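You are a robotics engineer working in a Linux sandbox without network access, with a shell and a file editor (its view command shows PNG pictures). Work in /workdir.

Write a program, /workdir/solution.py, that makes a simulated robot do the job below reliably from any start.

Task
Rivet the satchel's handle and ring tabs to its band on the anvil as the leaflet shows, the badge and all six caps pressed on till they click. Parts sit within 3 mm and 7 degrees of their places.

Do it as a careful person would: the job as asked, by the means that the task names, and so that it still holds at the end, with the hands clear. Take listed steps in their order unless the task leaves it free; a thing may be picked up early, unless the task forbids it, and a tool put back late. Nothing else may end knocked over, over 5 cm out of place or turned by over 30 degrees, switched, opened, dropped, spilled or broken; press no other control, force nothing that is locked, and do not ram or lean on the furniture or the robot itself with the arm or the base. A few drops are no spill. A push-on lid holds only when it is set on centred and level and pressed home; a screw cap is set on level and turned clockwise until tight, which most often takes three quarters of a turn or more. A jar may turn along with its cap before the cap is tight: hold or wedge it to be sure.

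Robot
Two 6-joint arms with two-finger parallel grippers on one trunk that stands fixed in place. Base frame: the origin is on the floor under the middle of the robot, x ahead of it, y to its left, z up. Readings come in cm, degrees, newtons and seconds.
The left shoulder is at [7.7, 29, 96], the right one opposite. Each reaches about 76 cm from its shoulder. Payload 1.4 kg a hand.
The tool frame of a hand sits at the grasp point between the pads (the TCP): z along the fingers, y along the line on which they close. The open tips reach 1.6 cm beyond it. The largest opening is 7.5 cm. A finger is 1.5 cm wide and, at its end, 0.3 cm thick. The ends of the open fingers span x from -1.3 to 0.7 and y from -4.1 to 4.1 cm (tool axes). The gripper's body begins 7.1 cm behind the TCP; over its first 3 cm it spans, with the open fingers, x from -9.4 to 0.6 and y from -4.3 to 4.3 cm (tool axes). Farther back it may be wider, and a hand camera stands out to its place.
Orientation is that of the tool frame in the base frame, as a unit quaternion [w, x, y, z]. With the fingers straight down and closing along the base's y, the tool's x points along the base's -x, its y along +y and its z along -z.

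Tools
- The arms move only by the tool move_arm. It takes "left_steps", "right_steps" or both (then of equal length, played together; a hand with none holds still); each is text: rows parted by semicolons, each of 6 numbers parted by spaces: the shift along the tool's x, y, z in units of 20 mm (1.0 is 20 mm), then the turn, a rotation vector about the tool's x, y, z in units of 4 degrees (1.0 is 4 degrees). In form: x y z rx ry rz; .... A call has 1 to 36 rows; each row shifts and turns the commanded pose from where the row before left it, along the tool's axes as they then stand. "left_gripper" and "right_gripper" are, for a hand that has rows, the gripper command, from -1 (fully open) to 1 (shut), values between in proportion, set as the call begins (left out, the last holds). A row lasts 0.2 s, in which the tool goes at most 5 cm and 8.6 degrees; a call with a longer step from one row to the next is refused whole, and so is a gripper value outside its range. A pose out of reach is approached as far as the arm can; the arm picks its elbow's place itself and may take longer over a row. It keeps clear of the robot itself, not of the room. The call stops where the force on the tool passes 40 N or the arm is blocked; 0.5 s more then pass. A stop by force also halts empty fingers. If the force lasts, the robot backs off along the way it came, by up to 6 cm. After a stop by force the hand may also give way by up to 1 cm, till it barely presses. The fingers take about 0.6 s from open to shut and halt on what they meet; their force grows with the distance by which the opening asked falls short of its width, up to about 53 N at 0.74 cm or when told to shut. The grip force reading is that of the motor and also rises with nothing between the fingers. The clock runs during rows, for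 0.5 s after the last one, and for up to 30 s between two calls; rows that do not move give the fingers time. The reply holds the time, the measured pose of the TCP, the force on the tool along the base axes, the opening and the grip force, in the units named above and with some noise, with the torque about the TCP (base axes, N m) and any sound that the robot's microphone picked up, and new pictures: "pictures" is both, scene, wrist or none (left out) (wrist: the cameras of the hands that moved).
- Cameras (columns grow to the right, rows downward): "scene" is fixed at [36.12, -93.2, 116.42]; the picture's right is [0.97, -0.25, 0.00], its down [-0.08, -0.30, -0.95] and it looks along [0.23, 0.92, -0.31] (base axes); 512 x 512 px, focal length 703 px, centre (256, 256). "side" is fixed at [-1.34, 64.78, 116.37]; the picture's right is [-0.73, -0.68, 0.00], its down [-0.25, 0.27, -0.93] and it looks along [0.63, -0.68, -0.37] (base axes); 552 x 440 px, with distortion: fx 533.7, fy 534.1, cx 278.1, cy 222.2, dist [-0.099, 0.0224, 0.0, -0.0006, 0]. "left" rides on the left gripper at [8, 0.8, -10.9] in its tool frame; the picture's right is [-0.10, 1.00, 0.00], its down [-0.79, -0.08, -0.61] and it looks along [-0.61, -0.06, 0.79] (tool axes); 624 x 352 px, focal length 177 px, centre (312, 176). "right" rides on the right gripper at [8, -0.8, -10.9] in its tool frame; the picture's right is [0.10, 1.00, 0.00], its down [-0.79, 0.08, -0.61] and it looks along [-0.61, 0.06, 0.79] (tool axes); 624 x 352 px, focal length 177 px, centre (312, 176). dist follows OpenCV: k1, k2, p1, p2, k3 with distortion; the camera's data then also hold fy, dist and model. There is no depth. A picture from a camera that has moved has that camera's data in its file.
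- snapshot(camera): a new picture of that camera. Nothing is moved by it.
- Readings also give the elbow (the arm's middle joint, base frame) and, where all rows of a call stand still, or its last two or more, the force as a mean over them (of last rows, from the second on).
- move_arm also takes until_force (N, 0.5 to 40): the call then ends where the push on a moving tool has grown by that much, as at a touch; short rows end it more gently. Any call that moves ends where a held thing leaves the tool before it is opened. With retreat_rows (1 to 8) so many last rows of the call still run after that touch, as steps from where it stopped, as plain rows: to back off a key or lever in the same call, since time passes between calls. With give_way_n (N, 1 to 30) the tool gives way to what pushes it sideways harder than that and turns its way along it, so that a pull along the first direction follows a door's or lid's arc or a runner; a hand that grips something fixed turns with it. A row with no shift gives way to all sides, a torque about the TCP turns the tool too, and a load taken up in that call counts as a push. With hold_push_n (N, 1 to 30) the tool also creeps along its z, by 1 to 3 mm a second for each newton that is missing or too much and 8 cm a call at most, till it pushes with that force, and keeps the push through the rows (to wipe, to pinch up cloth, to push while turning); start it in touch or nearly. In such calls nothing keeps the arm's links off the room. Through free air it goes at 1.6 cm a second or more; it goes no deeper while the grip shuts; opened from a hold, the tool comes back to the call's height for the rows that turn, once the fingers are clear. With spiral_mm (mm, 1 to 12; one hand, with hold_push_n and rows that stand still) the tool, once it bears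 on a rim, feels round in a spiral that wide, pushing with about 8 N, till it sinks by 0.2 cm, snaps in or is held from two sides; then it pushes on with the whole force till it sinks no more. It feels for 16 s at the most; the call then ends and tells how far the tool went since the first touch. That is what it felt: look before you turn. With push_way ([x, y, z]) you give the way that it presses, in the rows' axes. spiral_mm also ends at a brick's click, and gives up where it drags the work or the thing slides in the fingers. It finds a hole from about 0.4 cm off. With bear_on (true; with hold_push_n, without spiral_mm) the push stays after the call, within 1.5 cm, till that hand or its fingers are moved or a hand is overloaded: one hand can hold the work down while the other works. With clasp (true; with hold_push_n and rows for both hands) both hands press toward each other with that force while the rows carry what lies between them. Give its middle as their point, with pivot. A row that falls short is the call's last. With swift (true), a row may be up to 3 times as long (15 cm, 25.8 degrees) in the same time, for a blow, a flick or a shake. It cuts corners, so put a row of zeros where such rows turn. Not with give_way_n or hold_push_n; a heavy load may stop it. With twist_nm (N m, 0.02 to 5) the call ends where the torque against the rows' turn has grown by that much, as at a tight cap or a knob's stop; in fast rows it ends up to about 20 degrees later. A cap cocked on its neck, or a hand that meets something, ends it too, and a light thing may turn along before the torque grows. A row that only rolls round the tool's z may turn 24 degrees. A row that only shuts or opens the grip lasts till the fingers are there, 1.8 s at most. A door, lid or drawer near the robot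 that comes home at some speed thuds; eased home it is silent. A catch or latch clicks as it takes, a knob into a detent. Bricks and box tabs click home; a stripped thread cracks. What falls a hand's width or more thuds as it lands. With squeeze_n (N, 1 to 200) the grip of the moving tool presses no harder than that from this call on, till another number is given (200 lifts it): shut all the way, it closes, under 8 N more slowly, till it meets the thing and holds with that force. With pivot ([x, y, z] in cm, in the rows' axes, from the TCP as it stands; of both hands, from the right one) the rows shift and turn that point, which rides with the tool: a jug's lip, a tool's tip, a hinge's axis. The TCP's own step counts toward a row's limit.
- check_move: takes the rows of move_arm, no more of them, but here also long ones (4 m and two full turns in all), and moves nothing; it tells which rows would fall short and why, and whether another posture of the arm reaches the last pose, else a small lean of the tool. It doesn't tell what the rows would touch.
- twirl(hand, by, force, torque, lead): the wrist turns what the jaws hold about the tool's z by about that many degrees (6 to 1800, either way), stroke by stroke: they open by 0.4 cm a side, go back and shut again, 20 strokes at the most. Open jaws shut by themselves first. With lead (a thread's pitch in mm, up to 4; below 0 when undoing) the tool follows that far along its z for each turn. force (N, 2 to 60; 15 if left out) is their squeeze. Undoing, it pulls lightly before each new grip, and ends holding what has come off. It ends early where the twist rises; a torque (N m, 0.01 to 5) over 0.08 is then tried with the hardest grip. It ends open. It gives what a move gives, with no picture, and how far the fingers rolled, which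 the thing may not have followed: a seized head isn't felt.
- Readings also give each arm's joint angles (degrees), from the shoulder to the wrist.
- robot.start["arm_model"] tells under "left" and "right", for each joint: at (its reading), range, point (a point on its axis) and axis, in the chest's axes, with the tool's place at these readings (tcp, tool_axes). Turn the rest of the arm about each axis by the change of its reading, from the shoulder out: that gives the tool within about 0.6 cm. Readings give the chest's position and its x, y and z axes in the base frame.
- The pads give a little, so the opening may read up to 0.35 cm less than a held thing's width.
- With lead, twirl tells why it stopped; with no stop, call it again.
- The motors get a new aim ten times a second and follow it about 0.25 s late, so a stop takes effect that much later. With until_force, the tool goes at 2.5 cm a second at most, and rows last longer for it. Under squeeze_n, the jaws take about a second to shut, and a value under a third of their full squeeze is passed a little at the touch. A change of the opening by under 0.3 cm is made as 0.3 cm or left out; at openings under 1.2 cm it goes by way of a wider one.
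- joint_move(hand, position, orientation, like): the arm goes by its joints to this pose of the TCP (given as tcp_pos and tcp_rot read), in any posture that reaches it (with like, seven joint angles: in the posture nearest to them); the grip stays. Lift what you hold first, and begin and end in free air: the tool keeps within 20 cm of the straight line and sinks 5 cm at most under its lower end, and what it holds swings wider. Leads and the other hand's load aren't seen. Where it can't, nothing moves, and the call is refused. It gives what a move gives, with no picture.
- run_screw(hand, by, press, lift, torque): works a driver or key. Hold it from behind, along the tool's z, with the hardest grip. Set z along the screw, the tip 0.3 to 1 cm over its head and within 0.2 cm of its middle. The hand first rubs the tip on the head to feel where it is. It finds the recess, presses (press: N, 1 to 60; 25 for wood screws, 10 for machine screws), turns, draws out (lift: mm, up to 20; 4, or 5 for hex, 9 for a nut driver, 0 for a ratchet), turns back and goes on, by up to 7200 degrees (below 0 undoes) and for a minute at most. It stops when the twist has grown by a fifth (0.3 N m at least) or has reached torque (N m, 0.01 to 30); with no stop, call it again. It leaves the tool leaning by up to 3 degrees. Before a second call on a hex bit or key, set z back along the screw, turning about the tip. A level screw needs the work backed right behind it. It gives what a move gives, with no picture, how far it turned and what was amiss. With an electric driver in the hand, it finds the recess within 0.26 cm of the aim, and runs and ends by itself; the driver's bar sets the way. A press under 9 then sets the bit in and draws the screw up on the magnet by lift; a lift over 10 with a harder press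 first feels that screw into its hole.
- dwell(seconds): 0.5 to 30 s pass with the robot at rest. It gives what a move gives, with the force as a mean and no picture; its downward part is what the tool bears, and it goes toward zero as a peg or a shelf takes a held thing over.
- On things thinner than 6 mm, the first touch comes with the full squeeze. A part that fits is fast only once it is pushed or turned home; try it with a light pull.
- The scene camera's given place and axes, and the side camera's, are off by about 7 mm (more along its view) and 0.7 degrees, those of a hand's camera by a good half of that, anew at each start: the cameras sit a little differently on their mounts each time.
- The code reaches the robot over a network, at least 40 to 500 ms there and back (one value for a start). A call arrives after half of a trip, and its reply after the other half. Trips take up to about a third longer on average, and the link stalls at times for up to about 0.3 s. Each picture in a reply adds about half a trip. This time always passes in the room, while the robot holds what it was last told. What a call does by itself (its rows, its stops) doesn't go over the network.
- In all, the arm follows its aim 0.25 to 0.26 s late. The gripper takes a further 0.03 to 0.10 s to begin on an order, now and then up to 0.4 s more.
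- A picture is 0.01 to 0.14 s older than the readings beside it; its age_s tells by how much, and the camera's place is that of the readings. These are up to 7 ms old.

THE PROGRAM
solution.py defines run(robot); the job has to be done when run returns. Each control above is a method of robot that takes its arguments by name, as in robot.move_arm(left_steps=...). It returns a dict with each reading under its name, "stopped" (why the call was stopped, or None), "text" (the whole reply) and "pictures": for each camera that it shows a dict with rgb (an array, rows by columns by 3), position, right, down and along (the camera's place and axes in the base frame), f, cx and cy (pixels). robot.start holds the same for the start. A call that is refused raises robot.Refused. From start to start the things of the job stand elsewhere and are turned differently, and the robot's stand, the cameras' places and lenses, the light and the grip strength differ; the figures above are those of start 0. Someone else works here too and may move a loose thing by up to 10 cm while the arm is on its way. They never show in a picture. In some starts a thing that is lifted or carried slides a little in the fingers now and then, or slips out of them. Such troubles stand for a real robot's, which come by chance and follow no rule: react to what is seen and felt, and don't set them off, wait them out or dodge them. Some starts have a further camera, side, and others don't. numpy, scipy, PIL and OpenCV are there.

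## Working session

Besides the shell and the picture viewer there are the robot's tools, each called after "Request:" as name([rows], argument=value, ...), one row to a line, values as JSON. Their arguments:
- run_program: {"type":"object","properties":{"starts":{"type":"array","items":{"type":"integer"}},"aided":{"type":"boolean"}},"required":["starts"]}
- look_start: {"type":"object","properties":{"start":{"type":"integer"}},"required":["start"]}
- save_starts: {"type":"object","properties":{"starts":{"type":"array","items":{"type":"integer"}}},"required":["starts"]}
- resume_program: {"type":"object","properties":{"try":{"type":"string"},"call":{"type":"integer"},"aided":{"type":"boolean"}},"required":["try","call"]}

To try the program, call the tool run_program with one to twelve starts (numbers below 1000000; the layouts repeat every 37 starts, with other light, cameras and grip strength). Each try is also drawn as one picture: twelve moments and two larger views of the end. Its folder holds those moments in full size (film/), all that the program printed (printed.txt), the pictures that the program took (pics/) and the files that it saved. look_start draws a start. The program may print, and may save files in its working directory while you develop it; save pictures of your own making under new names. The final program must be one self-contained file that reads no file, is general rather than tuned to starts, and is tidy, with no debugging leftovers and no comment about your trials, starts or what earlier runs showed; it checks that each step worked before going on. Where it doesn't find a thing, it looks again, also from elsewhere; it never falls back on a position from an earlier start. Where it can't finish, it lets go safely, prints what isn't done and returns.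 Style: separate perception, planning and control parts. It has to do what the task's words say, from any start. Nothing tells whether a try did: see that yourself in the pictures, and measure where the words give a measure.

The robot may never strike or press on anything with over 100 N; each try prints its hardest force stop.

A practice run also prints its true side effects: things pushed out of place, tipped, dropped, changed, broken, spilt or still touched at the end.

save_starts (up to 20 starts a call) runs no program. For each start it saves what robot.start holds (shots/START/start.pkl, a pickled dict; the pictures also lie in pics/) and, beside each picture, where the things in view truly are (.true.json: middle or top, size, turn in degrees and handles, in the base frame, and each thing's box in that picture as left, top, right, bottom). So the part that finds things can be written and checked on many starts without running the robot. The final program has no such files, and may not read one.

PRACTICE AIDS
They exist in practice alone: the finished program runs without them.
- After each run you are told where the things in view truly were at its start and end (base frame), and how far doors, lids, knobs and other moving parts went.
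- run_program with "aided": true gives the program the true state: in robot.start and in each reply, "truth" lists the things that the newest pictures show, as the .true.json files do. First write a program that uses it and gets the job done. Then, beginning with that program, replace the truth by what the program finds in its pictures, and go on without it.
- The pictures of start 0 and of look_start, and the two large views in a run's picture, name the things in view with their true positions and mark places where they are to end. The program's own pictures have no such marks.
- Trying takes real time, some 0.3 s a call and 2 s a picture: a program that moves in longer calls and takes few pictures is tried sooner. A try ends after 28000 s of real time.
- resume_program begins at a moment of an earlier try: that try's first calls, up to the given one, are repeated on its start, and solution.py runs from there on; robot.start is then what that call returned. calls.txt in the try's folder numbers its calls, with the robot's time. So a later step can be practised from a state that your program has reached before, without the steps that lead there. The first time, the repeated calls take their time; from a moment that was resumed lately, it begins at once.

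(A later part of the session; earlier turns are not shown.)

```bash
cd /workdir && cat src/21_shapes.py src/22_parts.py src/24_scene.py src/25_scene.py
```

```text
LIGHT, DARK, GOLD, RED, ANY = ("grey", 1), ("grey", -1), ("gold", 1), ("red", 1), ("rgb", 0)


class Piece:
    """A convex piece of a shape. Its look names a channel and whether it is high (1), low (-1)
    or just different (0) inside the outline; a piece with no look only hides things."""

    def __init__(self, corners, look=None, solid=True):
        self.corners, self.look = np.array(corners, float), look
        self.planes = np.unique(ConvexHull(self.corners).equations.round(6), axis=0) if solid else None

    def crossed(self, origin, points, margin):
        """How far along each sight line (1 is at the point) it enters the piece; inf if never."""
        gap = -(self.planes[:, :3] @ origin + self.planes[:, 3] - margin)
        rate = (points - origin) @ self.planes[:, :3].T
        share = gap / np.where(abs(rate) < 1e-9, 1e-9, rate)
        enter = np.where(rate <= -1e-9, share, 0).max(1)
        return np.where(enter < np.where(rate > -1e-9, share, np.inf).min(1), enter, np.inf)


def prism(outline, *levels):
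    return np.vstack([np.c_[outline, np.full(len(outline), level)] for level in levels])


def circle(radius, x=0.0, y=0.0, count=16):
    angles = np.arange(count) * 2 * np.pi / count
    return np.c_[np.cos(angles), np.sin(angles)] * radius + [x, y]


def rectangle(half_length, half_width, corner=0.0):
    signs = np.array([(1, 1), (-1, 1), (-1, -1), (1, -1)])
    centres = signs * [half_length - corner, half_width - corner]
    return np.vstack([circle(corner, *centre, count=16 if corner else 1) for centre in centres])


def turned(*profile):
    """The corners of a round piece, from (radius, height) pairs."""
    return np.vstack([prism(circle(radius), level) for radius, level in profile])


def outer_frame(view, body):
    return view.fingers @ body.pose if body.holder is view.eye else body.pose


def hidden(view, points, blockers, margin=0.0):
    """Which of the points lie behind one of the bodies."""
    result, origin = np.zeros(len(points), bool), view.camera[:3, 3]
    for blocker in blockers:
        if blocker.holder in (None, view.eye):
            inward = inverse(outer_frame(view, blocker))
            start, ends = apply(inward, origin), apply(inward, points)
            miss = norm(np.cross(unit(ends - start), blocker.shape.middle - start))
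            if miss.min() < blocker.shape.radius + margin:
                for piece in blocker.shape.solids:
                    result |= piece.crossed(start, ends, margin) < 1
    return result


def outline_samples(view, body, blockers=(), spacing=2.0):
    """Yields each look with the visible points of its outlines, their pixels and outward normals."""
    placed = outer_frame(view, body)
    to_camera = inverse(view.camera) @ placed
    origin = inverse(to_camera)[:3, 3]
    margin = 1.0 / view.scale(placed[:3, 3])
    blockers = [blocker for blocker in blockers if blocker is not body]
    for piece in body.shape.pieces:
        seen = apply(to_camera, piece.corners)
        if piece.look is None or seen[:, 2].min() < 1.5:
            continue
        order = hull(view.pixels(seen))
        corners, seen = piece.corners[order], seen[order]
        sides = np.roll(view.pixels(seen), -1, 0) - view.pixels(seen)
        lengths = np.maximum(norm(sides), 1e-6)
        count = int(np.clip(lengths.sum() / spacing, 10, 700))
        run = (np.arange(count) + 0.5) / count * lengths.sum()
        side = np.searchsorted(np.cumsum(lengths), run)
        after = (side + 1) % len(corners)
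        share = 1 - (np.cumsum(lengths)[side] - run) / lengths[side]
        share = share * seen[side, 2] / (share * seen[side, 2] + (1 - share) * seen[after, 2])
        points = corners[side] + share[:, None] * (corners[after] - corners[side])
        normals = unit(sides[side])[:, ::-1] * [1, -1]
        pixels = view.pixels(apply(to_camera, points))
        keep = np.all([sample(view.clear, pixels + step * normals, cv2.INTER_NEAREST) for step in (-2, 2)], 0)
        if piece.look == GOLD and norm(placed[:3, 3] - view.fingers[:3, 3]) < 6:
            hand = Body(gripper(round(view.opening, 1), False), view.fingers)
            beside = (pixels + step * normals for step in (-0.5, 1.8))
            depths = apply(to_camera, points)[:, 2:] + 0.3
            keep = ~np.any([hidden(view, view.camera[:3, 3] + view.rays(spots) * depths, [hand], 0.03)
                            for spots in beside], 0)
        for other in body.shape.solids:
            if other is not piece and keep.any():
                if other.look == piece.look and piece.planes is not None:
                    keep &= np.isinf(other.crossed(origin, points, 0.5 * margin))
                else:
                    keep &= other.crossed(origin, points, -0.02) > 0.995
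        if keep.any():
            nearer = points + 0.4 * unit(origin - points)
            keep &= ~hidden(view, apply(placed, nearer), blockers, min(margin, 0.12))
        if keep.any():
            yield piece.look, points[keep], pixels[keep], normals[keep]


def trace(view, body, reach=2.0, blockers=(), noise=0.6):
    """Finds the body's outlines within about reach pixels of where its pose puts them."""
    steps = np.arange(-np.ceil(reach + 2.5), np.ceil(reach + 2.5) + 0.1, 0.5)
    found = [(np.zeros((0, 3)), np.zeros((0, 2)), np.zeros((0, 2)), np.zeros(0))]
    for (name, sign), points, pixels, normals in outline_samples(view, body, blockers):
        spots = pixels[:, None] + steps[:, None] * normals[:, None]
        sideways = normals[:, None, ::-1] * [0.7, -0.7]
        profile = sum(sample(view.channel(name), spots + k * sideways) for k in (-1, 0, 1)) / 3
        change = profile[:, :-3] - profile[:, 3:]
        change = np.maximum(sign * change, 0) if sign else norm(change) / np.sqrt(3)
        offsets = (steps[:-3] + steps[3:]) / 2
        peak = np.argmax(change * np.exp(-0.5 * (offsets / reach) ** 2) * (abs(offsets) <= reach + 0.5), 1)
        near = abs(offsets - offsets[peak, None]) <= 1.6
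        strength = np.max(change * near, 1) + 1e-6
        weight = np.maximum(change - 0.5 * strength[:, None], 0) * near + 1e-9
        shift = weight @ offsets / weight.sum(1)
        found.append((points, normals, pixels + shift[:, None] * normals,
                      np.where(strength > 0.04, noise * np.hypot(1, 0.08 / strength), np.inf)))
    return Sighting(view, body, *map(np.concatenate, zip(*found)))


def match_of(sightings):
    """The share of the outlines that was found where the body's pose puts them."""
    return sum(sighting.hits().sum() for sighting in sightings) / max(sum(len(s.points) for s in sightings), 8)


def edge_points(corners, spacing=0.3):
    """Points along the edges of a convex piece."""
    solid = ConvexHull(corners)
    points = [corners[solid.vertices]]
    for face, (triangle, neighbours) in enumerate(zip(solid.simplices, solid.neighbors)):
        for opposite, other in enumerate(neighbours):
            if face < other and solid.equations[face, :3] @ solid.equations[other, :3] < 0.999:
                start, end = corners[np.delete(triangle, opposite)]
                points.append(np.linspace(start, end, int(norm(end - start) / spacing) + 2)[1:-1])
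    points = np.vstack(points)
    return points[np.unique((points / (0.7 * spacing)).round(), axis=0, return_index=True)[1]]


class Shape:
    """The convex pieces of a kind of thing, in its own frame."""

    def __init__(self, name, pieces):
        self.name, self.pieces = name, pieces
        self.solids = [piece for piece in pieces if piece.planes is not None]
        self.corners = np.vstack([piece.corners for piece in pieces])
        self.middle = (self.corners.min(0) + self.corners.max(0)) / 2
        self.radius = norm(self.corners - self.middle).max()
        self.edges = np.vstack([edge_points(piece.corners) for piece in self.solids])

    def distance(self, points):
        """Roughly how far the nearest of the points is from the shape; below zero inside it."""
        points = points[np.all((points > self.corners.min(0) - 1.5) & (points < self.corners.max(0) + 1.5), 1)]
        return min((points @ piece.planes[:, :3].T + piece.planes[:, 3]).max(1).min(initial=1.5)
                   for piece in self.solids)


def holes(places, radius, level, look):
    return [Piece(prism(circle(radius, x), level), look, solid=False) for x in places]


def tube(path, radii, look):
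    """A bent tube along a path in the x-z plane."""
    normals = unit(np.gradient(path, axis=0, edge_order=2)) @ [[0, 0, 1], [-1, 0, 0]]
    rings = [(x, 0, z) + circle(radius, count=12) @ [Y, normal]
             for (x, z), normal, radius in zip(path, normals, radii)]
    return [Piece(np.vstack(pair), look) for pair in zip(rings, rings[1:])]


# The things of the job, each with its origin in the middle of its underside.
POST_PLACES = np.array([-12.1, -9.6, -7.5, 7.5, 9.6, 12.1])  # along the anvil
ANVIL_PLATE, ANVIL_TOP, BLOCK_TOP, RACK_TOP, STAND_TOP = 0.8, 2.6, 1.2, 2.0, 1.4
DIMPLE_DEPTH, POST_HEAD, POST_LENGTH, STRIP_THICKNESS, BAND_THICKNESS, FOOT_THICKNESS = 0.2, 0.15, 1.55, 0.15, 0.3, 0.35
RING = 1.58  # from a tab's hole, which is its origin, to its ring

ANVIL = Shape("anvil", [
    Piece(prism(rectangle(14.87, 3.19, 0.1), 0, 0.6), DARK),
    Piece(prism(rectangle(14.09, 1.12), 0.6, 2.5)),
    Piece(prism(rectangle(14.09, 1.12, 0.15), 2.5), LIGHT, solid=False),
    *(Piece(prism(circle(0.36, x, y), 0.9), LIGHT, solid=False) for x in (-13.6, 13.6) for y in (-2.2, 2.2))])
BLOCK = Shape("rivet block", [Piece(prism(rectangle(6, 8, 0.2), 0, BLOCK_TOP), RED)])
RACK = Shape("rack", [
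    Piece(prism(rectangle(8.9, 6.5), 0, 0.55), RED),
    *(Piece(prism(rectangle(0.45, 6.2) + (x, 0), 0.55, RACK_TOP), ANY) for x in (-5.55, 5.55))])
STAND = Shape("badge stand", [
    Piece(prism(rectangle(2.41, 1.81), 0, 0.37), RED), Piece(prism(rectangle(0.6, 0.5), 0.37, STAND_TOP))])
STRIP = Shape("strip", [
    Piece(prism(rectangle(13.4, 1.39, 0.6), 0, STRIP_THICKNESS), ANY),
    *holes(POST_PLACES, 0.285, STRIP_THICKNESS, ANY)])
BAND = Shape("band", [
    Piece(prism(rectangle(14.2, 2.03, 1.05), 0, BAND_THICKNESS), RED),
    *holes(POST_PLACES, 0.28, BAND_THICKNESS, DARK), *holes((-1.1, 1.1), 0.2, BAND_THICKNESS, DARK)])
BADGE = Shape("badge", [
    Piece(np.vstack([prism(circle(1, count=24) * (1.98, 0.89), 0, 0.38), prism(circle(1, count=24) * (1.7, 0.7), 0.55)])),
    Piece(prism(circle(1, count=4) * (1.33, 0.525), 0.56), DARK, solid=False)])
POST = Shape("post", [
    Piece(turned((0.53, 0), (0.53, POST_HEAD)), GOLD),
    Piece(turned((0.18, 0.05), (0.18, 1.36), (0.11, POST_LENGTH)), GOLD)])
CAP = Shape("cap", [Piece(turned((0.57, 0), (0.57, 0.65), (0.48, 0.8), (0.3, 0.89), (0.05, 0.93)), GOLD)])
ROUND = (POST, CAP)


def handle_pieces():
    run = np.linspace(-1, 1, 15)
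    swell = np.cos(run * np.pi / 2)
    path = np.c_[6.26 * run + 0.49 * np.sin(run * np.pi), 4.46 * swell]
    feet = [Piece(prism(rectangle(2.49, 1.17, 0.6) + (x, 0), 0, FOOT_THICKNESS), DARK) for x in (-8.09, 8.09)]
    return [*feet, *holes(POST_PLACES[1:5], 0.28, FOOT_THICKNESS, ANY), *tube(path, 0.475 + 0.385 * swell, DARK)]


def tab_pieces():
    bow = np.radians(np.linspace(0, 180, 9))
    path = np.vstack([(1.33, 0.41), np.c_[1.33 * np.cos(bow), 1.53 + 1.3 * np.sin(bow)], (-1.33, 0.41)])
    ring = [Piece(apply(pose(RING * X, 90 * Z), piece.corners), GOLD) for piece in tube(path, [0.17] * 11, GOLD)]
    roll = Piece(apply(pose((RING, 0, 0.43), 90 * X), prism(circle(0.43), -1, 1)), DARK)
    plate = Piece(prism(rectangle(1.26, 1.0, 0.4) + (0.34, 0), 0, FOOT_THICKNESS), DARK)
    return [plate, *holes([0], 0.28, FOOT_THICKNESS, ANY), roll, *ring]


HANDLE, TAB = Shape("handle", handle_pieces()), Shape("ring tab", tab_pieces())


@functools.cache
def gripper(opening, with_camera=True):
    """The gripper in the tool frame."""
    body = list(itertools.product((-9.4, 1.0), (-4.6, 4.6), (-7.1, -16)))
    camera = list(itertools.product((7.6, 10.0), (-2.0, 2.0), (-10.4, -13.6)))
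    return Shape("gripper", [Piece(corners) for corners in finger_solids(opening) + [body] + [camera] * with_camera])


def fit_fingers(eye, views):
    """Finds where the fingers are in the camera's axes, from their dark outlines."""
    fingers = Body(None, np.eye(4), [0.4] * 3 + [0.25] * 3)
    fingers.holder = eye
    for reach in (10, 6, 3, 2, 1.5):
        sightings = []
        for view in views:
            view.clear = np.ones_like(view.clear)
            fingers.shape = Shape("fingers", [Piece(solid, DARK) for solid in finger_solids(view.opening)[:4]])
            sightings.append(trace(view, fingers, reach))
            sightings[-1].noise = np.where(sightings[-1].points[:, 2] > -3, sightings[-1].noise, np.inf)
        adjust(sightings, [fingers], tolerance=reach / 2.5)
    eye.grip = eye.grip @ fingers.pose
    for view in views:
        view.update()
        view.clear = view.beside_gripper()


class Scene:
    """What is known to be where: fixtures, loose parts, and the parts already in their places."""

    def __init__(self):
        self.anvil = None
        self.fixtures, self.loose, self.placed = [], [], []

    def bodies(self, *excepted):
        return [body for body in self.fixtures + self.loose + self.placed if body not in excepted]

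    def standing(self, *excepted):
        return [body for body in self.bodies(*excepted) if body.holder is None]

    def supports(self):
        """The things on which a small part may lie."""
        return [self.anvil] + [body for body in self.standing() if body.shape in (BLOCK, RACK, STRIP, BAND)]

    def top(self):
        return max(apply(body.pose, body.shape.corners)[:, 2].max() for body in self.standing())

    def count(self, *shapes):
        return sum(body.shape in shapes for body in self.loose + self.placed)

    def forget(self, body):
        for bodies in (self.loose, self.placed):
            if body in bodies:
                bodies.remove(body)

    def on_anvil(self, along=0.0, height=0.0, yaw=0.0):
        return self.anvil.pose @ pose((along, 0, ANVIL_TOP + height), yaw * Z)


class Watch:
    """The views of one approach, fitted together with everything that they show."""

    def __init__(self, scene, unsure=()):
        self.scene, self.views, self.sightings = scene, [], []
        self.free = scene.standing(scene.anvil, *unsure)
        for body in self.free:
            body.expect((0.12, 0.12, 0.01, 0, 0, 0 if body.shape in (POST, CAP) else 0.4))

    def add(self, view):
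        blockers = self.scene.bodies()
        shown = [self.scene.anvil] + [
            body for body in self.free if body.holder is None and (
                body.shape.radius > 5 or view.shows(body.place) and view.scale(body.place) > 5.5)]
        self.views.append(view)
        for reach in (3, 2, 1.5):
            fresh = [trace(view, body, reach, blockers) for body in shown]
            fresh = [s for s in fresh if np.isfinite(s.noise).sum() > max(0.4 * len(s.points), 2)]
            shown = [sighting.body for sighting in fresh]
            seen = [body for body in self.free if any(s.body is body for s in self.sightings + fresh)]
            adjust(self.sightings + fresh, seen, self.views, tolerance=reach / 2.5)
        self.sightings += fresh
        return view
```

```bash
cd /workdir && cat src/23_find.py src/26_survey.py
```

```text
def ramp(values, low, high):
    return np.clip((values - low) / (high - low), 0, 1)


# How much each pixel of a view looks like a material, from 0 to 1.
MATERIALS = {
    "light": lambda c: ramp(c("grey"), 0, 1.1),
    "gold": lambda c: ramp(c("gold"), 0.08, 0.3),
    "brown": lambda c: ramp(c("gold"), -0.04, -0.15) * ramp(c("grey"), 0.75, 0.55) * ramp(c("red"), 0.03, 0.1),
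    "orange": lambda c: ramp(c("red"), 0.16, 0.22) * ramp(c("grey"), 0.45, 0.65),
    "wood": lambda c: ramp(abs(c("red") - 0.13), 0.1, 0.04) * ramp(c("gold"), -0.15, -0.05),
    "green": lambda c: ramp(c("red"), 0.0, -0.12) * ramp(c("gold"), 0.05, 0.2),
    "grey": lambda c: ramp(abs(c("red")), 0.07, 0.03) * ramp(c("grey"), 0.5, 0.75),
}


class Plan:
    """Looks down on the table: the views are laid out on a level, in cells of a fixed size."""

    def __init__(self, views, cell=0.2, low=(16, -46), high=(82, 60)):
        self.views, self.cell, self.mosaics = views, cell, {}
        self.grid = np.stack(np.meshgrid(*(np.arange(a, b, cell) for a, b in zip(low, high))), -1)

    def mosaic(self, material, height):
        """How much each cell looks like the material; near views count most."""
        if (material, height) not in self.mosaics:
            points = np.dstack([self.grid, np.full(self.grid.shape[:2], TABLE + height)])
            total = weights = 0
            for view in self.views:
                pixels = view.project(points)
                weight = sample(view.clear, pixels, cv2.INTER_NEAREST) * norm(points - view.camera[:3, 3]) ** -3.0
                total = total + weight * sample(MATERIALS[material](view.channel), pixels)
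                weights = weights + weight
            self.mosaics[material, height] = (total / np.maximum(weights, 1e-9)).astype(np.float32)
        return self.mosaics[material, height]

    def kernel(self, yaw, inside, reach):
        """A patch turned by yaw that averages over the cells where inside(along, across) holds."""
        ticks = np.arange(-int(reach / self.cell), int(reach / self.cell) + 1) * self.cell
        turned = (ticks + 1j * ticks[:, None]) * np.exp(-1j * np.radians(yaw))
        patch = inside(turned.real, turned.imag).astype(np.float32)
        return patch / patch.sum()

    def search(self, shape, level, count, known):
        """The best (score, pose) pairs for a shape that stands on this level, beside the known bodies."""
        terms, yaws, reach = PATTERNS[shape]
        scores = np.array([sum(weight * cv2.filter2D(self.mosaic(material, level + height), -1,
                                                     self.kernel(yaw, inside, reach), borderType=cv2.BORDER_REPLICATE)
                               for weight, material, height, inside in terms) for yaw in yaws])
        taken = np.zeros(self.grid.shape[:2], np.uint8)
        for body in known:
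            for piece in body.shape.solids:
                fill(taken, (apply(body.pose, piece.corners)[:, :2] - self.grid[0, 0]) / self.cell)
        best, found = scores.max(0) - cv2.dilate(taken, np.ones((9, 9))), []
        for _ in range(count):
            cell = np.unravel_index(best.argmax(), best.shape)
            found.append((best[cell], pose((*self.grid[cell], TABLE + level), yaws[scores[:, *cell].argmax()] * Z)))
            best[norm(self.grid - self.grid[cell]) < 2.5] = -np.inf
        return found


def box(half_length, half_width, x=0.0, y=0.0):
    return lambda along, across: (abs(along - x) < half_length) & (abs(across - y) < half_width)


def rim(inner, outer):
    return lambda along, across: box(*outer)(along, across) & ~box(*inner)(along, across)


def mirrored(inside):
    return lambda along, across: inside(abs(along), abs(across))


def round_posts(inner, outer):
    def inside(along, across):
        distance = np.hypot(abs(along[..., None] - POST_PLACES).min(-1), across)
        return (inner <= distance) & (distance < outer)
    return inside


# What each kind of thing looks like from above: its terms, each a weight, a material, a height
# and a region; the yaws at which it may stand; and how far the terms reach.
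PATTERNS = {
    ANVIL: ([(1, "light", 2.6, box(13.5, 0.9)), (-2, "light", 0.8, rim((14.2, 1.3), (15, 2.9))),
             (1, "light", 0.8, rim((15.3, 3.3), (16.3, 4.3)))], np.arange(46, 135, 2), 17),
    BLOCK: ([(1, "wood", 1.2, box(5.8, 7.8)), (-1, "wood", 1.2, rim((6.3, 8.3), (8, 10)))], np.arange(0, 180, 3), 13),
    BAND: ([(1, "orange", 0.3, box(14, 1.8)), (-1, "orange", 0.3, rim((14.4, 2.2), (15.6, 3.2)))],
           np.arange(-90, 90, 2), 16),
    STRIP: ([(-1, "light", 0.15, round_posts(0, 0.25)), (1, "light", 0.15, round_posts(0.45, 1.0)),
             (0.4, "grey", 0.15, box(13, 1.2)), (-0.3, "grey", 0.15, mirrored(box(8, 0.3, 0, 1.9)))],
            np.arange(-90, 90, 1.5), 14),
    HANDLE: ([(0.7, "brown", 0.3, mirrored(box(2.2, 1.0, 8.2))), (0.3, "brown", 4.6, box(2, 0.6)),
              (-0.7, "brown", 0.3, mirrored(lambda a, b: (a > 7) & rim((10.9, 1.5), (11.8, 2.4))(a, b)))],
             np.arange(0, 180, 3), 12.5),
    TAB: ([(0.6, "brown", 0.3, box(0.9, 0.9, 0.1)), (0.3, "gold", 2.7, box(0.2, 0.7, 1.6)),
           (0.3, "gold", 1.4, lambda a, b: box(0.2, 0.2, 1.6, 1.35)(a, abs(b))),
           (-0.6, "brown", 0.3, lambda a, b: (a < 0.8) & rim((1.2, 1.3), (1.8, 1.9))(a, b))], np.arange(0, 360, 10), 2.7),
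    BADGE: ([(0.5, "green", 0.75, box(0.55, 0.25)), (0.5, "gold", 0.6, mirrored(box(0.3, 0.35, 1.4))),
             (-0.5, "gold", 0.6, rim((2.1, 1.1), (2.5, 1.7)))], np.arange(0, 180, 7.5), 3.1),
}


def refine(body, views, blockers=(), reaches=(3, 2, 1.5)):
    """Fits the body's pose to its outlines; returns the share of them that was found in place."""
    for reach in reaches:
        sightings = [trace(view, body, reach, blockers) for view in views]
        adjust(sightings, [body], tolerance=reach / 2.5)
    body.sightings = sightings  #D
    return match_of(sightings)


def refine_from(starts, body, views, blockers, spread, enough=0.75):
    """Fits the body's pose from each of the starts until one matches well; keeps the best."""
    best = (-1, None)
    for start in starts:
        body.pose = start
        body.expect(spread)
        best = max(best, (refine(body, views, blockers, (4, 3, 2, 1.5, 1.5)), body.pose), key=lambda pair: pair[0])
        if best[0] > enough:
            break
    body.pose = best[1]
    return best[0]


def best_views(views, place, blockers, count, radius=0.55):
    """The views that show most of a small thing at this place, and largest."""
    probes = place + radius * np.array([X, -X, Y, -Y, Z, 0 * Z])
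    merits = [np.mean(view.shows(probes) & ~hidden(view, probes, blockers)) ** 3 * view.scale(place)
              if view.shows(place) else 0 for view in views]
    return [views[i] for i in np.argsort(merits)[::-1][:count] if merits[i] > 0.3 * max(merits)]


def gold_match(body, views):
    """How well a gold body's silhouette explains the gold round it, from 1 down."""
    misfit = total = 1e-6
    bores = []
    for view in views:
        middle = apply(body.pose, body.shape.middle)
        half = int(1.25 * view.scale(middle) * norm(view.rays(view.project(middle))) + 3)
        corner = np.round(view.project(middle)) - half
        drawn = np.zeros((8 * half, 8 * half), np.uint8)
        for piece in body.shape.solids:
            fill(drawn, (view.project(apply(body.pose, piece.corners)) - corner + 0.5) * 4 - 0.5, 255)
        drawn = cv2.resize(drawn.astype(np.float32) / 255, None, None, 0.25, 0.25, cv2.INTER_AREA)
        drawn = cv2.GaussianBlur(drawn, (0, 0), 0.8)
        pixels = np.dstack(np.meshgrid(*[np.arange(2 * half)] * 2)) + corner
        usable = sample(view.clear, pixels) * (cv2.dilate(drawn, np.ones((5, 5))) > 0.02)
        gold = np.clip((sample(view.channel("gold"), pixels) - 0.05) / 0.38, 0, 1)
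        misfit, total = misfit + np.sum(usable * (gold - drawn) ** 2), total + np.sum(usable * drawn ** 2)
        if body.shape is CAP and unit(view.camera[:3, 3] - body.place) @ body.pose[:3, 2] < -0.4:
            face = apply(body.pose, np.vstack([prism(circle(0.44), 0), prism(circle(0.06), 0)]))
            ring, bore = sample(view.channel("grey"), view.project(face)).reshape(2, -1).mean(1)
            bores.append(0.4 * ((ring - bore) / max(ring, 0.1) - 0.12))
    return 1 - misfit / total + np.sum(bores) / len(views)


# Each way that a post or cap can rest: the turn of its axis from upright, the height of its
# origin, and the point of its axis that looks like its middle.
RESTS = [(POST, 0, 0.0, 0.45), (POST, 106, 0.53, 0.5), (CAP, 0, 0.0, 0.45), (CAP, 90, 0.6, 0.45),
         (CAP, 180, 0.95, 0.45)]


def identify(place, level, views, blockers, rests=RESTS):
    """The post or cap, resting on this level, that best explains the gold at this place."""
    best = (-np.inf, None)
    for shape, tilt, height, middle in rests:
        options = []
        for yaw in np.arange(0, 360, 22.5) if tilt % 180 else [0]:
            guess = pose(turn=yaw * Z) @ pose(turn=tilt * Y)
            guess[:3, 3] = *(place - middle * guess[:3, 2])[:2], level + height
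            options.append(Body(shape, guess, (1, 1, 0.03, 0, 0, 20 * (tilt % 180 > 0))))
        body = max(options, key=lambda option: gold_match(option, views))
        refine(body, views, blockers, (2, 1.5, 1.5))
        best = max(best, (gold_match(body, views) - 0.015 * (tilt > 0), body), key=lambda pair: pair[0])
    return best


def reidentify(body, views, blockers):
    """What a post or cap turns out to be in these views, and how well that explains them."""
    level = apply(body.pose, body.shape.corners)[:, 2].min()
    return identify(triangulate(views, np.r_[apply(body.pose, 0.45 * Z)[:2], level + 0.45]), level, views, blockers)


def level_at(place, supports):
    """The height of the top of whatever lies under this place."""
    level = TABLE
    for body in supports:
        inward = inverse(body.pose)
        for piece in body.shape.solids:
            start, end = apply(inward, [(*place[:2], TABLE + 10), (*place[:2], TABLE)])
            level = max(level, TABLE + 10 * (1 - piece.crossed(start, end[None], 0)[0]))
    return TABLE + ANVIL_PLATE if abs(level - TABLE - 0.58) < 0.05 else level


def find_rivets(views, supports, blockers, known):
    """The posts and caps that the views show besides the known ones, the surest first."""
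    spots = [(view, pixel) for view in views for pixel in gold_spots(view)]
    spots.sort(key=lambda spot: -spot[0].scale(spot[0].on_level(spot[1], TABLE)))
    found, tried = {}, [apply(body.pose, body.shape.middle) for body in known]
    for view, pixel in spots:
        if any(norm(view.project(place) - pixel) < 0.7 * view.scale(place) for place in tried):
            continue
        best = (0.17, None, None, None)
        for height in np.arange(0, 3.6, 0.4):
            level = level_at(view.on_level(pixel, TABLE + height + 0.45), supports)
            if abs(level - TABLE - height) < 0.21:
                place = view.on_level(pixel, level + 0.45)
                seeing = best_views(views, place, blockers, 6)
                golds = [sample(other.channel("gold"), other.project(place)) for other in seeing]
                if len(seeing) > 1 and np.percentile(golds, 30) > best[0]:
                    best = (np.percentile(golds, 30), place, level, seeing)
        _, place, level, seeing = best
        if place is not None:
            place = triangulate(seeing, place)
            tried.append(place)
            score, body = identify(place, level, seeing, blockers)
            if score > 0.6 and all(norm(body.place - other.place) > 0.7 for other in (*found, *known)):
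                found[body] = score
    print('rivets', [(b.shape.name, b.place.round(1), round(tilt_of(b.pose)), round(float(q), 2)) for b, q in found.items()])  #D
    return sorted(found, key=found.get, reverse=True)


def triangulate(views, place):
    """Moves a place on its level to the middle of the gold that the views show round it."""
    ticks = np.linspace(-0.8, 0.8, 17)
    around = np.dstack([*np.meshgrid(ticks, ticks), np.zeros((17, 17))]).reshape(-1, 3)
    for _ in range(2):
        gold = np.mean([np.clip(sample(view.channel("gold"), view.project(place + around)), 0, 0.4)
                        for view in views], 0)
        weight = np.maximum(gold - 0.5 * gold.max(), 0) + 1e-9
        place = place + weight @ around / weight.sum()
    return place




FLAT = (1, 1, 0, 0, 0, 4)  # the spread of a thing that stands on a known level

# How many there are of each of the larger parts, and the levels on which to look for them.
LARGE_PARTS = {BAND: (1, (RACK_TOP, 0)), STRIP: (1, (RACK_TOP, 0)), HANDLE: (1, (0,)),
               BADGE: (1, (STAND_TOP, 0)), TAB: (2, (0, BLOCK_TOP))}


# The least sum of pattern score and outline match at which a thing counts as found.
MERITS = {ANVIL: 1.0, BLOCK: 1.2, BAND: 1.3, STRIP: 1.2, HANDLE: 1.0, BADGE: 1.3, TAB: 1.1}


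def find_large(plan, shape, levels, scene):
    """The thing of this shape that the plan shows best, besides the known ones; None if there is none."""
    known = [body for body in scene.loose + scene.placed if body.holder is None]
    for level in levels:
        merits = {}
        for score, guess in plan.search(shape, level, 3, known):
            if score > 0.2:
                body = Body(shape, guess, FLAT)
                merits[body] = score + refine(body, plan.views, scene.bodies(), (4, 3, 2))
        print('  cand', shape.name, level, [(b.place[:2].round(), round(float(m), 2)) for b, m in merits.items()])  #D
        if merits and max(merits.values()) > MERITS[shape]:
            return max(merits, key=merits.get)
    return None


def find_stand(body, views, scene):
    """Adds the rack or stand on which a part was found, if it is not known yet."""
    shape, height, sides = {BADGE: (STAND, STAND_TOP, [0]), BAND: (RACK, RACK_TOP, [-3.25, 3.25])}[body.shape]
    if body.place[2] > TABLE + 1 and all(other.shape is not shape for other in scene.fixtures):
        stands = [Body(shape, body.pose @ pose((0, side, -height)), FLAT) for side in sides]
        scene.fixtures.append(max(stands, key=lambda stand: refine(stand, views, scene.bodies(), (4, 3, 2))))


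def find_missing_parts(scene, plan):
    for shape, (count, levels) in LARGE_PARTS.items():
        for _ in range(count - scene.count(shape)):
            scene.loose += filter(None, [find_large(plan, shape, levels, scene)])
    for body in scene.loose:
        if body.shape in (BADGE, BAND):
            find_stand(body, plan.views, scene)


def find_missing_rivets(scene, views):
    missing = 2 * len(POST_PLACES) - scene.count(*ROUND)
    if missing > 0:
        known = [body for body in scene.standing() if body.shape in ROUND]
        blockers = [body for body in scene.standing() if body.shape not in ROUND]
        scene.loose += find_rivets(views, scene.supports(), blockers, known)[:missing]


def calibrate_on(bodies, views, blockers, reaches, marks=(), spots=()):
    """Fits the eyes' errors, the views and the bodies together."""
    eyes = list({view.eye: 0 for view in views})
    for reach in reaches:
        outlines = [trace(view, body, reach, blockers, noise=1) for view in views for body in bodies
                    if body.shape.radius > 5 or view.shows(body.place) and view.scale(body.place) > 6]
        adjust([*spots, *outlines], [*bodies, *marks], views, eyes, tolerance=reach / 3)


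def read_scene(views):
    """Calibrates the eyes on the views of a first survey, and finds the larger things on the table."""
    scene = Scene()
    for eye in {view.eye: 0 for view in views}:
        fit_fingers(eye, [view for view in views if view.eye is eye])
    marks, spots = calibrate_on_spots(views)
    scene.anvil = find_large(Plan(views, 0.25, (22, -36), (72, 42)), ANVIL, [0], scene)
    if scene.anvil is None:
        raise Trouble("the anvil is not to be seen")
    scene.fixtures.append(scene.anvil)
    calibrate_on([scene.anvil], views, [], (3, 2, 1.5), marks, spots)
    plan = Plan(views)
    scene.fixtures += filter(None, [find_large(plan, BLOCK, [0], scene)])
    find_missing_parts(scene, plan)
    calibrate_on([body for body in scene.bodies() if body.shape.radius > 5 and body.shape is not RACK],
                 views, scene.bodies(), (2, 1.5), marks, spots)
    for body in scene.loose:
        refine(body, views, scene.bodies(), (2, 1.5))
    return scene


def recalibrate(scene, views):
    """Improves the eyes' errors with everything that has been found since the first survey."""
    bodies = [body for body in scene.bodies() if body.shape not in (RACK, STAND) and tilt_of(body.pose) < 5]
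    for body in bodies:
        body.expect((1, 1, 0, 0, 0, 0 if body.shape in ROUND else 4))
    calibrate_on(bodies, views, scene.bodies(), (2, 1.5))


def is_gone(body, views, scene):
    """Whether the views show that a loose part is not where it is thought to be."""
    middle, others = apply(body.pose, body.shape.middle), scene.standing(body)
    seeing = [view for view in best_views(views, middle, others, 4) if view.scale(middle) > 6]
    if not seeing:
        return False
    if body.shape in ROUND:
        return reidentify(body, seeing, others)[0] < 0.45
    body.expect((0.3, 0.3, 0, 0, 0, 2))
    return refine(body, seeing, others) < 0.5


def take_stock(scene, views):
    """Forgets the loose parts that the views show to be gone, and looks for all that are missing."""
    print('gone', [(b.shape.name, b.place) for b in scene.loose if is_gone(b, views, scene)])  #D
    scene.loose = [body for body in scene.loose if not is_gone(body, views, scene)]
    find_missing_parts(scene, Plan(views))
    find_missing_rivets(scene, views)
```

```bash
cd /workdir && cat src/30_plan.py
```

```text
# =============================================================================================
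# Planning
# =============================================================================================

TIP_CORNERS = np.array([-0.52, 0.7])  # the x of the two corners of a finger's tip
LOOKING = 5.0  # the opening of a hand that only looks
ALL_ROUND = range(0, 360, 15)

# The places from which the right hand surveys the table, each with its yaw, tilt and lean; the
# left hand takes their mirror images.
TOUR = [((30, -20, 96), 20, 0, 0), ((40, -10, 92), 10, 0, 0), ((48, -13, 89), 20, 14, 0), ((42, -10, 87), 70, 5, 0),
        ((43, -28, 88), 75, 5, 0), ((36, -18, 90), 30, 0, 24), ((36, -16, 89), 20, 0, -24), ((38, -17, 88), -45, 0, 0),
        ((26, -12, 88), 0, -8, 0), ((28, -30, 88), -10, 0, 0)]
PARKED = ((24, -42, 98), -20, 0, 0)


def station(eye, place, yaw, tilt, lean):
    """A pose that is given for the right hand, for this eye's hand."""
    side = eye.kinematics.sign
    return pointing(np.multiply(place, (1, side, 1)), yaw * side, tilt, lean * side)


class Slot:
    """The place of one part: along the anvil, above its top, and the slots on whose parts it is centred."""

    def __init__(self, shape, along, height, yaws, anchors=()):
        self.shape, self.along, self.height, self.yaws, self.anchors = shape, along, height, yaws, anchors
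        self.part, self.done = None, False

    def __str__(self):
        return "the %s at %.1f cm from the anvil's middle" % (self.shape.name, self.along)

    def goals(self, scene):
        return [scene.on_anvil(self.along, self.height, yaw) for yaw in self.yaws]

    def home(self, scene, near):
        """The goal that is turned most like a given pose, centred on the anchors as they stand."""
        goal = max(self.goals(scene), key=lambda goal: goal[:3, 0] @ near[:3, 0])
        if not self.anchors:
            return goal
        offsets = np.array([slot.part.place - scene.on_anvil(slot.along)[:3, 3] for slot in self.anchors])
        levers = np.array([slot.along - self.along for slot in self.anchors])
        turn = np.degrees(levers @ offsets @ scene.anvil.pose[:3, 1] / max(levers @ levers, 1))
        return nudged(goal, np.r_[offsets.mean(0)[:2], 0, 0, 0, turn])


def leaflet_steps():
    """The slots in the order of the leaflet; those of one list are checked together."""
    posts = [Slot(POST, along, -DIMPLE_DEPTH, ALL_ROUND) for along in POST_PLACES]
    on_band = STRIP_THICKNESS + BAND_THICKNESS
    band = Slot(BAND, 0, STRIP_THICKNESS, (0, 180), posts)
    singles = [Slot(STRIP, 0, 0, (0, 180), posts), band,
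               Slot(TAB, POST_PLACES[5], on_band, [0], posts[5:]), Slot(TAB, POST_PLACES[0], on_band, [180], posts[:1]),
               Slot(BADGE, 0, on_band, (0, 180), [band]), Slot(HANDLE, 0, on_band, (0, 180), posts[1:5]),
               *(Slot(CAP, post.along, on_band + FOOT_THICKNESS, ALL_ROUND, [post]) for post in posts[::-1])]
    return [posts[:2:-1], posts[:3], *([slot] for slot in singles)]


class Grasp:
    """A pose of the fingers on a part, the width that they hold, and how far they open for it."""

    def __init__(self, fingers, width, opening, cost=0.0):
        self.fingers, self.width, self.opening, self.cost = fingers, width, opening, cost
        self.point_in_part = apply(fingers, FINGER_END * Z)


def pinch(point, yaw, tilt, pad_x, pad_height=0.0, lean=0.0):
    """The pose of fingers that have this point of their pads at the given point."""
    return pointing(point, yaw, tilt, lean) @ pose((-pad_x, 0, pad_height - FINGER_END))


def corner_drop(pad_x, tilt):
    """How far the lowest corner of tilted fingertips is below this point of their ends."""
    return np.max((TIP_CORNERS - pad_x) * np.sin(np.radians(tilt)))


def pinch_down_to(level, along, yaw, tilt, lean=0.0):
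    """The pose of fingers whose lowest corner is on this level, beside the given x."""
    pad_x = np.interp(tilt, (-15, 5), (0.0, 0.35))
    return pinch((along, 0, level + corner_drop(pad_x, tilt)), yaw, tilt, pad_x, 0, lean)


def tilt_cost(tilt):
    return ((tilt - 5) / 30) ** 2


@functools.cache
def grasps_of(shape):
    """The ways to hold a part for putting it in its place."""
    tilts = np.arange(-15, 46, 5)
    if shape is POST:
        return [Grasp(pinch_down_to(0.62, 0, yaw, tilt), 0.36, 1.8, tilt_cost(tilt))
                for yaw in ALL_ROUND for tilt in tilts]
    if shape is CAP:
        return [Grasp(pinch_down_to(0.14, 0, yaw, tilt), 1.14, 2.3, tilt_cost(tilt))
                for yaw in ALL_ROUND for tilt in tilts]
    if shape in (STRIP, BAND):
        width = np.ptp(shape.corners[:, 1])
        return [Grasp(pinch_down_to(-0.45 - 0.03 * abs(lean), along, yaw, tilt, lean), width, width + 1.4,
                      tilt_cost(tilt) + (along / 5) ** 2 + abs(lean) / 2)
                for yaw in (0, 180) for tilt in tilts for along in np.arange(-11, 11.1) for lean in (0, -7, 7, -14, 14)]
    if shape is HANDLE:
        return [Grasp(pinch((0, 0, 4.46), yaw, tilt, 0, 0.9, lean), 1.72, 3.6, tilt_cost(tilt) + (lean / 20) ** 2)
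                for yaw in (0, 180) for tilt in tilts for lean in np.arange(-45, 46, 7.5)]
    if shape is TAB:
        return ([Grasp(pinch((RING, 0, 1.7), yaw, tilt, 0.1), 0.34, 1.8, tilt_cost(tilt))
                 for yaw in (-90, 90) for tilt in tilts]
                + [Grasp(pinch_down_to(0.45, RING, yaw, tilt), 3.0, 4.4, 1 + tilt_cost(tilt))
                   for yaw in (0, 180) for tilt in tilts])
    return [Grasp(pinch_down_to(0.08, 0, yaw, tilt), width, width + 1.4, cost + tilt_cost(tilt))
            for yaws, width, cost in (((0, 180), 1.76, 0), ((-90, 90), 3.92, 3)) for yaw in yaws for tilt in tilts]


def rolling_grasps(body):
    """The ways to hold a fallen post or cap across its round head, for turning it about its y axis."""
    middle = apply(body.pose, (0, 0, POST_HEAD / 2 if body.shape is POST else 0.42))
    rise = middle[2] - apply(body.pose, body.shape.corners)[:, 2].min() - 0.12
    grasps = []
    for yaw, tilt in itertools.product(heading(body.pose[:3, 1]) + np.array([-90, 90]), range(-27, 46, 6)):
        pad_x = np.interp(tilt, (-27, 45), (0.05, 0.3))
        pad_height = (rise - corner_drop(pad_x, tilt)) / np.cos(np.radians(tilt))
        grasps.append(Grasp(inverse(body.pose) @ pinch(middle, yaw, tilt, pad_x, pad_height), 1.12, 2.4))
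    return grasps


@functools.cache
def pushes_on(shape):
    """The ways to set the fingertips on the top of a part."""
    top = shape.corners[:, 2].max() * Z
    return [Grasp(pinch(top, yaw, tilt, np.interp(tilt, (4, 16), (0.1, 0.6))), 0.3, 0.3, (tilt / 10) ** 2)
            for yaw in ALL_ROUND for tilt in range(0, 41, 4)]


def clearance(shape, placed, obstacles):
    """The least gap between a shape at a pose and the obstacles, up to 1.5 cm."""
    edges = apply(placed, shape.edges)
    gap = 1.5
    for body in obstacles:
        near = edges[norm(edges - apply(body.pose, body.shape.middle)) < body.shape.radius + 1.5]
        if len(near):
            gap = min(gap, body.shape.distance(apply(inverse(body.pose), near)),
                      shape.distance(apply(inverse(placed) @ body.pose, body.shape.edges)))
    return gap


class Transfer:
    """One carry of a part: the hand, its grasp, and the poses at which it takes and leaves the part."""

    def __init__(self, eye, grasp, start, goal, cost):
        self.eye, self.grasp, self.start, self.goal, self.cost = eye, grasp, start, goal, cost


class Planner:
    """Chooses hands, grasps, stopovers and viewpoints that suit the arms and keep clear of things."""

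    WORK_AREA = np.array([19.0, 34.0])  # how far beyond the anvil and to its left the table is free

    def __init__(self, scene, eyes):
        self.scene, self.eyes = scene, eyes

    def strain(self, eye, fingers):
        """How awkward each of these poses is for the arm; infinite where it is out of reach."""
        kinematics = eye.kinematics
        cost = 0
        for rise in (0, 2.5):
            joints = kinematics.joints(shifted(fingers, rise * Z - eye.errors[16:])) - eye.errors[:6]
            room = kinematics.margins(joints) - [5, 5, 16, 4, 4, 4]
            tight = np.maximum(1 - room / [15, 15, 40, 15, 15, 15], 0) ** 2 @ [1, 1, 2.5, 1, 1, 1]
            near_trunk = np.sum(np.maximum((joints[..., [0, 2]] - [55, 135]) / 12, 0) ** 2, -1)
            cost = cost + np.where(room.min(-1) > 0, tight + near_trunk, np.inf)
        corners = gripper(2.0).corners
        corners = corners[ConvexHull(corners).vertices]
        x, y, z = np.moveaxis(fingers[..., :3, :3] @ corners.T + fingers[..., :3, 3:], -2, 0)
        z = z - TABLE
        edge = self.scene.anvil.place[:2] + self.WORK_AREA
        cost = cost + 2 * np.maximum(x - edge[0] - 0.3 * z, 0).max(-1) + 0.2 * np.maximum(y - edge[1] - z, 0).max(-1)
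        return np.where(np.all(z > np.interp(FINGER_END - corners[:, 2], (0, 6), (0.06, 0.45)), -1), cost, np.inf)

    def transfers(self, start, goals, grasps, obstacles, goal_costs=0):
        """Yields the ways to carry a part from start to one of the goals, about the best first."""
        crowdings = {}

        def crowding(fingers, opening):
            key = opening, fingers.round(2).tobytes()
            if key not in crowdings:
                gap = min(clearance(gripper(round(opening, 1)), shifted(fingers, rise * Z), obstacles) for rise in (0, 1.2))
                crowdings[key] = 6 * max(1 - gap / 0.6, 0) ** 2 if gap > 0.02 else np.inf
            return crowdings[key]

        options = []
        holds = np.array([grasp.fingers for grasp in grasps])
        for eye in self.eyes:
            costs = self.strain(eye, start @ holds) + [grasp.cost for grasp in grasps]
            usable = np.flatnonzero(np.isfinite(costs))
            costs = costs[usable] + self.strain(eye, np.array(goals)[:, None] @ holds[usable]) + np.reshape(goal_costs, (-1, 1))
            options += [(costs[k, j], eye, grasps[usable[j]], goals[k]) for k, j in np.argwhere(np.isfinite(costs))]
        options.sort(key=lambda option: option[0])
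        waiting = []
        for cost, eye, grasp, goal in options:
            while waiting and waiting[-1].cost <= cost:
                yield waiting.pop()
            cost += crowding(start @ grasp.fingers, grasp.opening)
            if np.isfinite(cost):
                cost += crowding(goal @ grasp.fingers, grasp.width + 0.3)
            if np.isfinite(cost):
                waiting = sorted([*waiting, Transfer(eye, grasp, start, goal, cost)], key=lambda transfer: -transfer.cost)
        yield from reversed(waiting)

    def prospects(self, starts, goals, grasps, goal_costs=0):
        """The cost of the best transfer from each of the starts, leaving obstacles aside."""
        holds = np.array([grasp.fingers for grasp in grasps])
        return np.min([(self.strain(eye, np.array(starts)[:, None] @ holds) + [grasp.cost for grasp in grasps]
                        + (self.strain(eye, np.array(goals)[:, None] @ holds) + np.reshape(goal_costs, (-1, 1))).min(0)).min(1)
                       for eye in self.eyes], 0)

    def free_spots(self, body, count=6):
        """Places on the bare table in front of the anvil, apart from each other, with the most room round them."""
        spots = self.scene.anvil.place + [(-x, y, 0) for x in range(6, 17, 2) for y in range(-18, 19, 2)]
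        others = np.vstack([apply(other.pose, other.shape.edges) for other in self.scene.standing(body)])
        room = np.array([min(norm((others - spot)[:, :2]).min(), 6) for spot in spots]) - 0.01 * norm(spots - body.place)
        chosen = []
        for _ in range(count):
            chosen.append(spots[room.argmax()])
            room[norm(spots - chosen[-1]) < 7] = -np.inf
        return chosen

    def rests(self, body, tilts=(0,), drops=(0,)):
        """Poses in which a part can be let go on the bare table, and their costs."""
        poses, costs = [], []
        others = self.scene.standing(body)
        for spot, yaw in itertools.product(self.free_spots(body), ALL_ROUND):
            flat = pose(spot, yaw * Z)
            corners = apply(flat, body.shape.corners) - self.scene.anvil.place
            if corners[:, 0].min() > -20 and clearance(body.shape, flat, others) > 1.0:
                for tilt, drop in itertools.product(tilts, drops):
                    turn = pose(turn=tilt * Y)
                    poses.append(flat @ shifted(turn, (drop - apply(turn, body.shape.corners)[:, 2].min()) * Z))
                    costs.append(((tilt - min(tilts)) / 18) ** 2 + 3 * drop)
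        return poses, costs

    def deliveries(self, body, goals):
        """Yields the ways to carry an upright part straight to one of the goals."""
        return self.transfers(body.pose, goals, grasps_of(body.shape), self.scene.standing(body))

    def stopovers(self, body, goals):
        """Yields the ways to carry a part to a place from which it gets to one of the goals more easily."""
        rests, _ = self.rests(body)
        grasps = grasps_of(body.shape)
        return self.transfers(body.pose, rests, grasps, self.scene.standing(body), self.prospects(rests, goals, grasps))

    def rightings(self, body):
        """Yields the ways to turn a fallen post or cap onto its base or, if it stands on its top,
        onto its side; after them the ways to lay it where that can be done."""
        tilt, obstacles = tilt_of(body.pose), self.scene.standing(body)
        rests, costs = self.rests(body, (96, 102, 108, 114) if tilt > 140 else (0, 12, 24, 34), (0.05, 0.2, 0.35))
        spins = [Body(body.shape, body.pose @ pose(turn=spin * Z)) for spin in (range(0, 360, 30) if tilt > 170 else [0])]
        yield from heapq.merge(*(self.transfers(spun.pose, rests, rolling_grasps(spun), obstacles, costs) for spun in spins),
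                               key=lambda transfer: transfer.cost)
        layings, _ = self.rests(body, [tilt], [0.05])
        grasps = rolling_grasps(body)
        yield from self.transfers(body.pose, layings, grasps, obstacles, self.prospects(layings, rests, grasps, costs))

    def in_the_way(self):
        """The loose parts that the band would cover or touch on the anvil."""
        inward = inverse(self.scene.anvil.pose)
        return [body for body in self.scene.loose if body.shape in (CAP, TAB)
                and np.all(abs(apply(inward @ body.pose, body.shape.edges))[:, :2] < (15.5, 3.0), 1).any()]

    def sweep_places(self):
        """Places from whose near views the whole table round the anvil is seen."""
        height = 1.5 if self.scene.count(HANDLE) else 5.5
        return [self.scene.anvil.place + (x, y, height) for x, y in (
            (-12, 22), (10, 22), (10, 8), (-12, 8), (-12, -8), (10, -8), (10, -24), (-12, -24))]

    def view_poses(self, eye, place, apart_from, extra_cost):
        """Yields poses from which a camera sees a place closely, and from other sides than the given views."""
        poses = np.array([pointing(place + (4.6 - 0.02 * tilt + rise) * Z, yaw, tilt) @ pose(-beyond * np.array(
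            [np.cos(np.radians(tilt)), 0, -np.sin(np.radians(tilt))]))
            for yaw in ALL_ROUND for tilt in range(0, 41, 10) for beyond in (1.5, 3.5, 6) for rise in (0, 4)])
        cameras = poses @ inverse(eye.grip)
        sights = place - cameras[:, :3, 3]
        costs = extra_cost + self.strain(eye, poses) + (norm(sights) / 9) ** 2 + 4 * unit(sights)[:, 2] ** 2
        costs[dot(unit(sights), cameras[:, :3, 2]) < 0.82] = np.inf
        for view in apart_from:
            costs += 8 * np.maximum(unit(sights * [1, 1, 0]) @ unit((place - view.camera[:3, 3]) * [1, 1, 0]), 0) ** 2
        obstacles = self.scene.standing()
        for k in np.argsort(costs):
            if np.isfinite(costs[k]) and clearance(gripper(LOOKING), poses[k], obstacles) > 1.2:
                yield costs[k], eye, poses[k]
```

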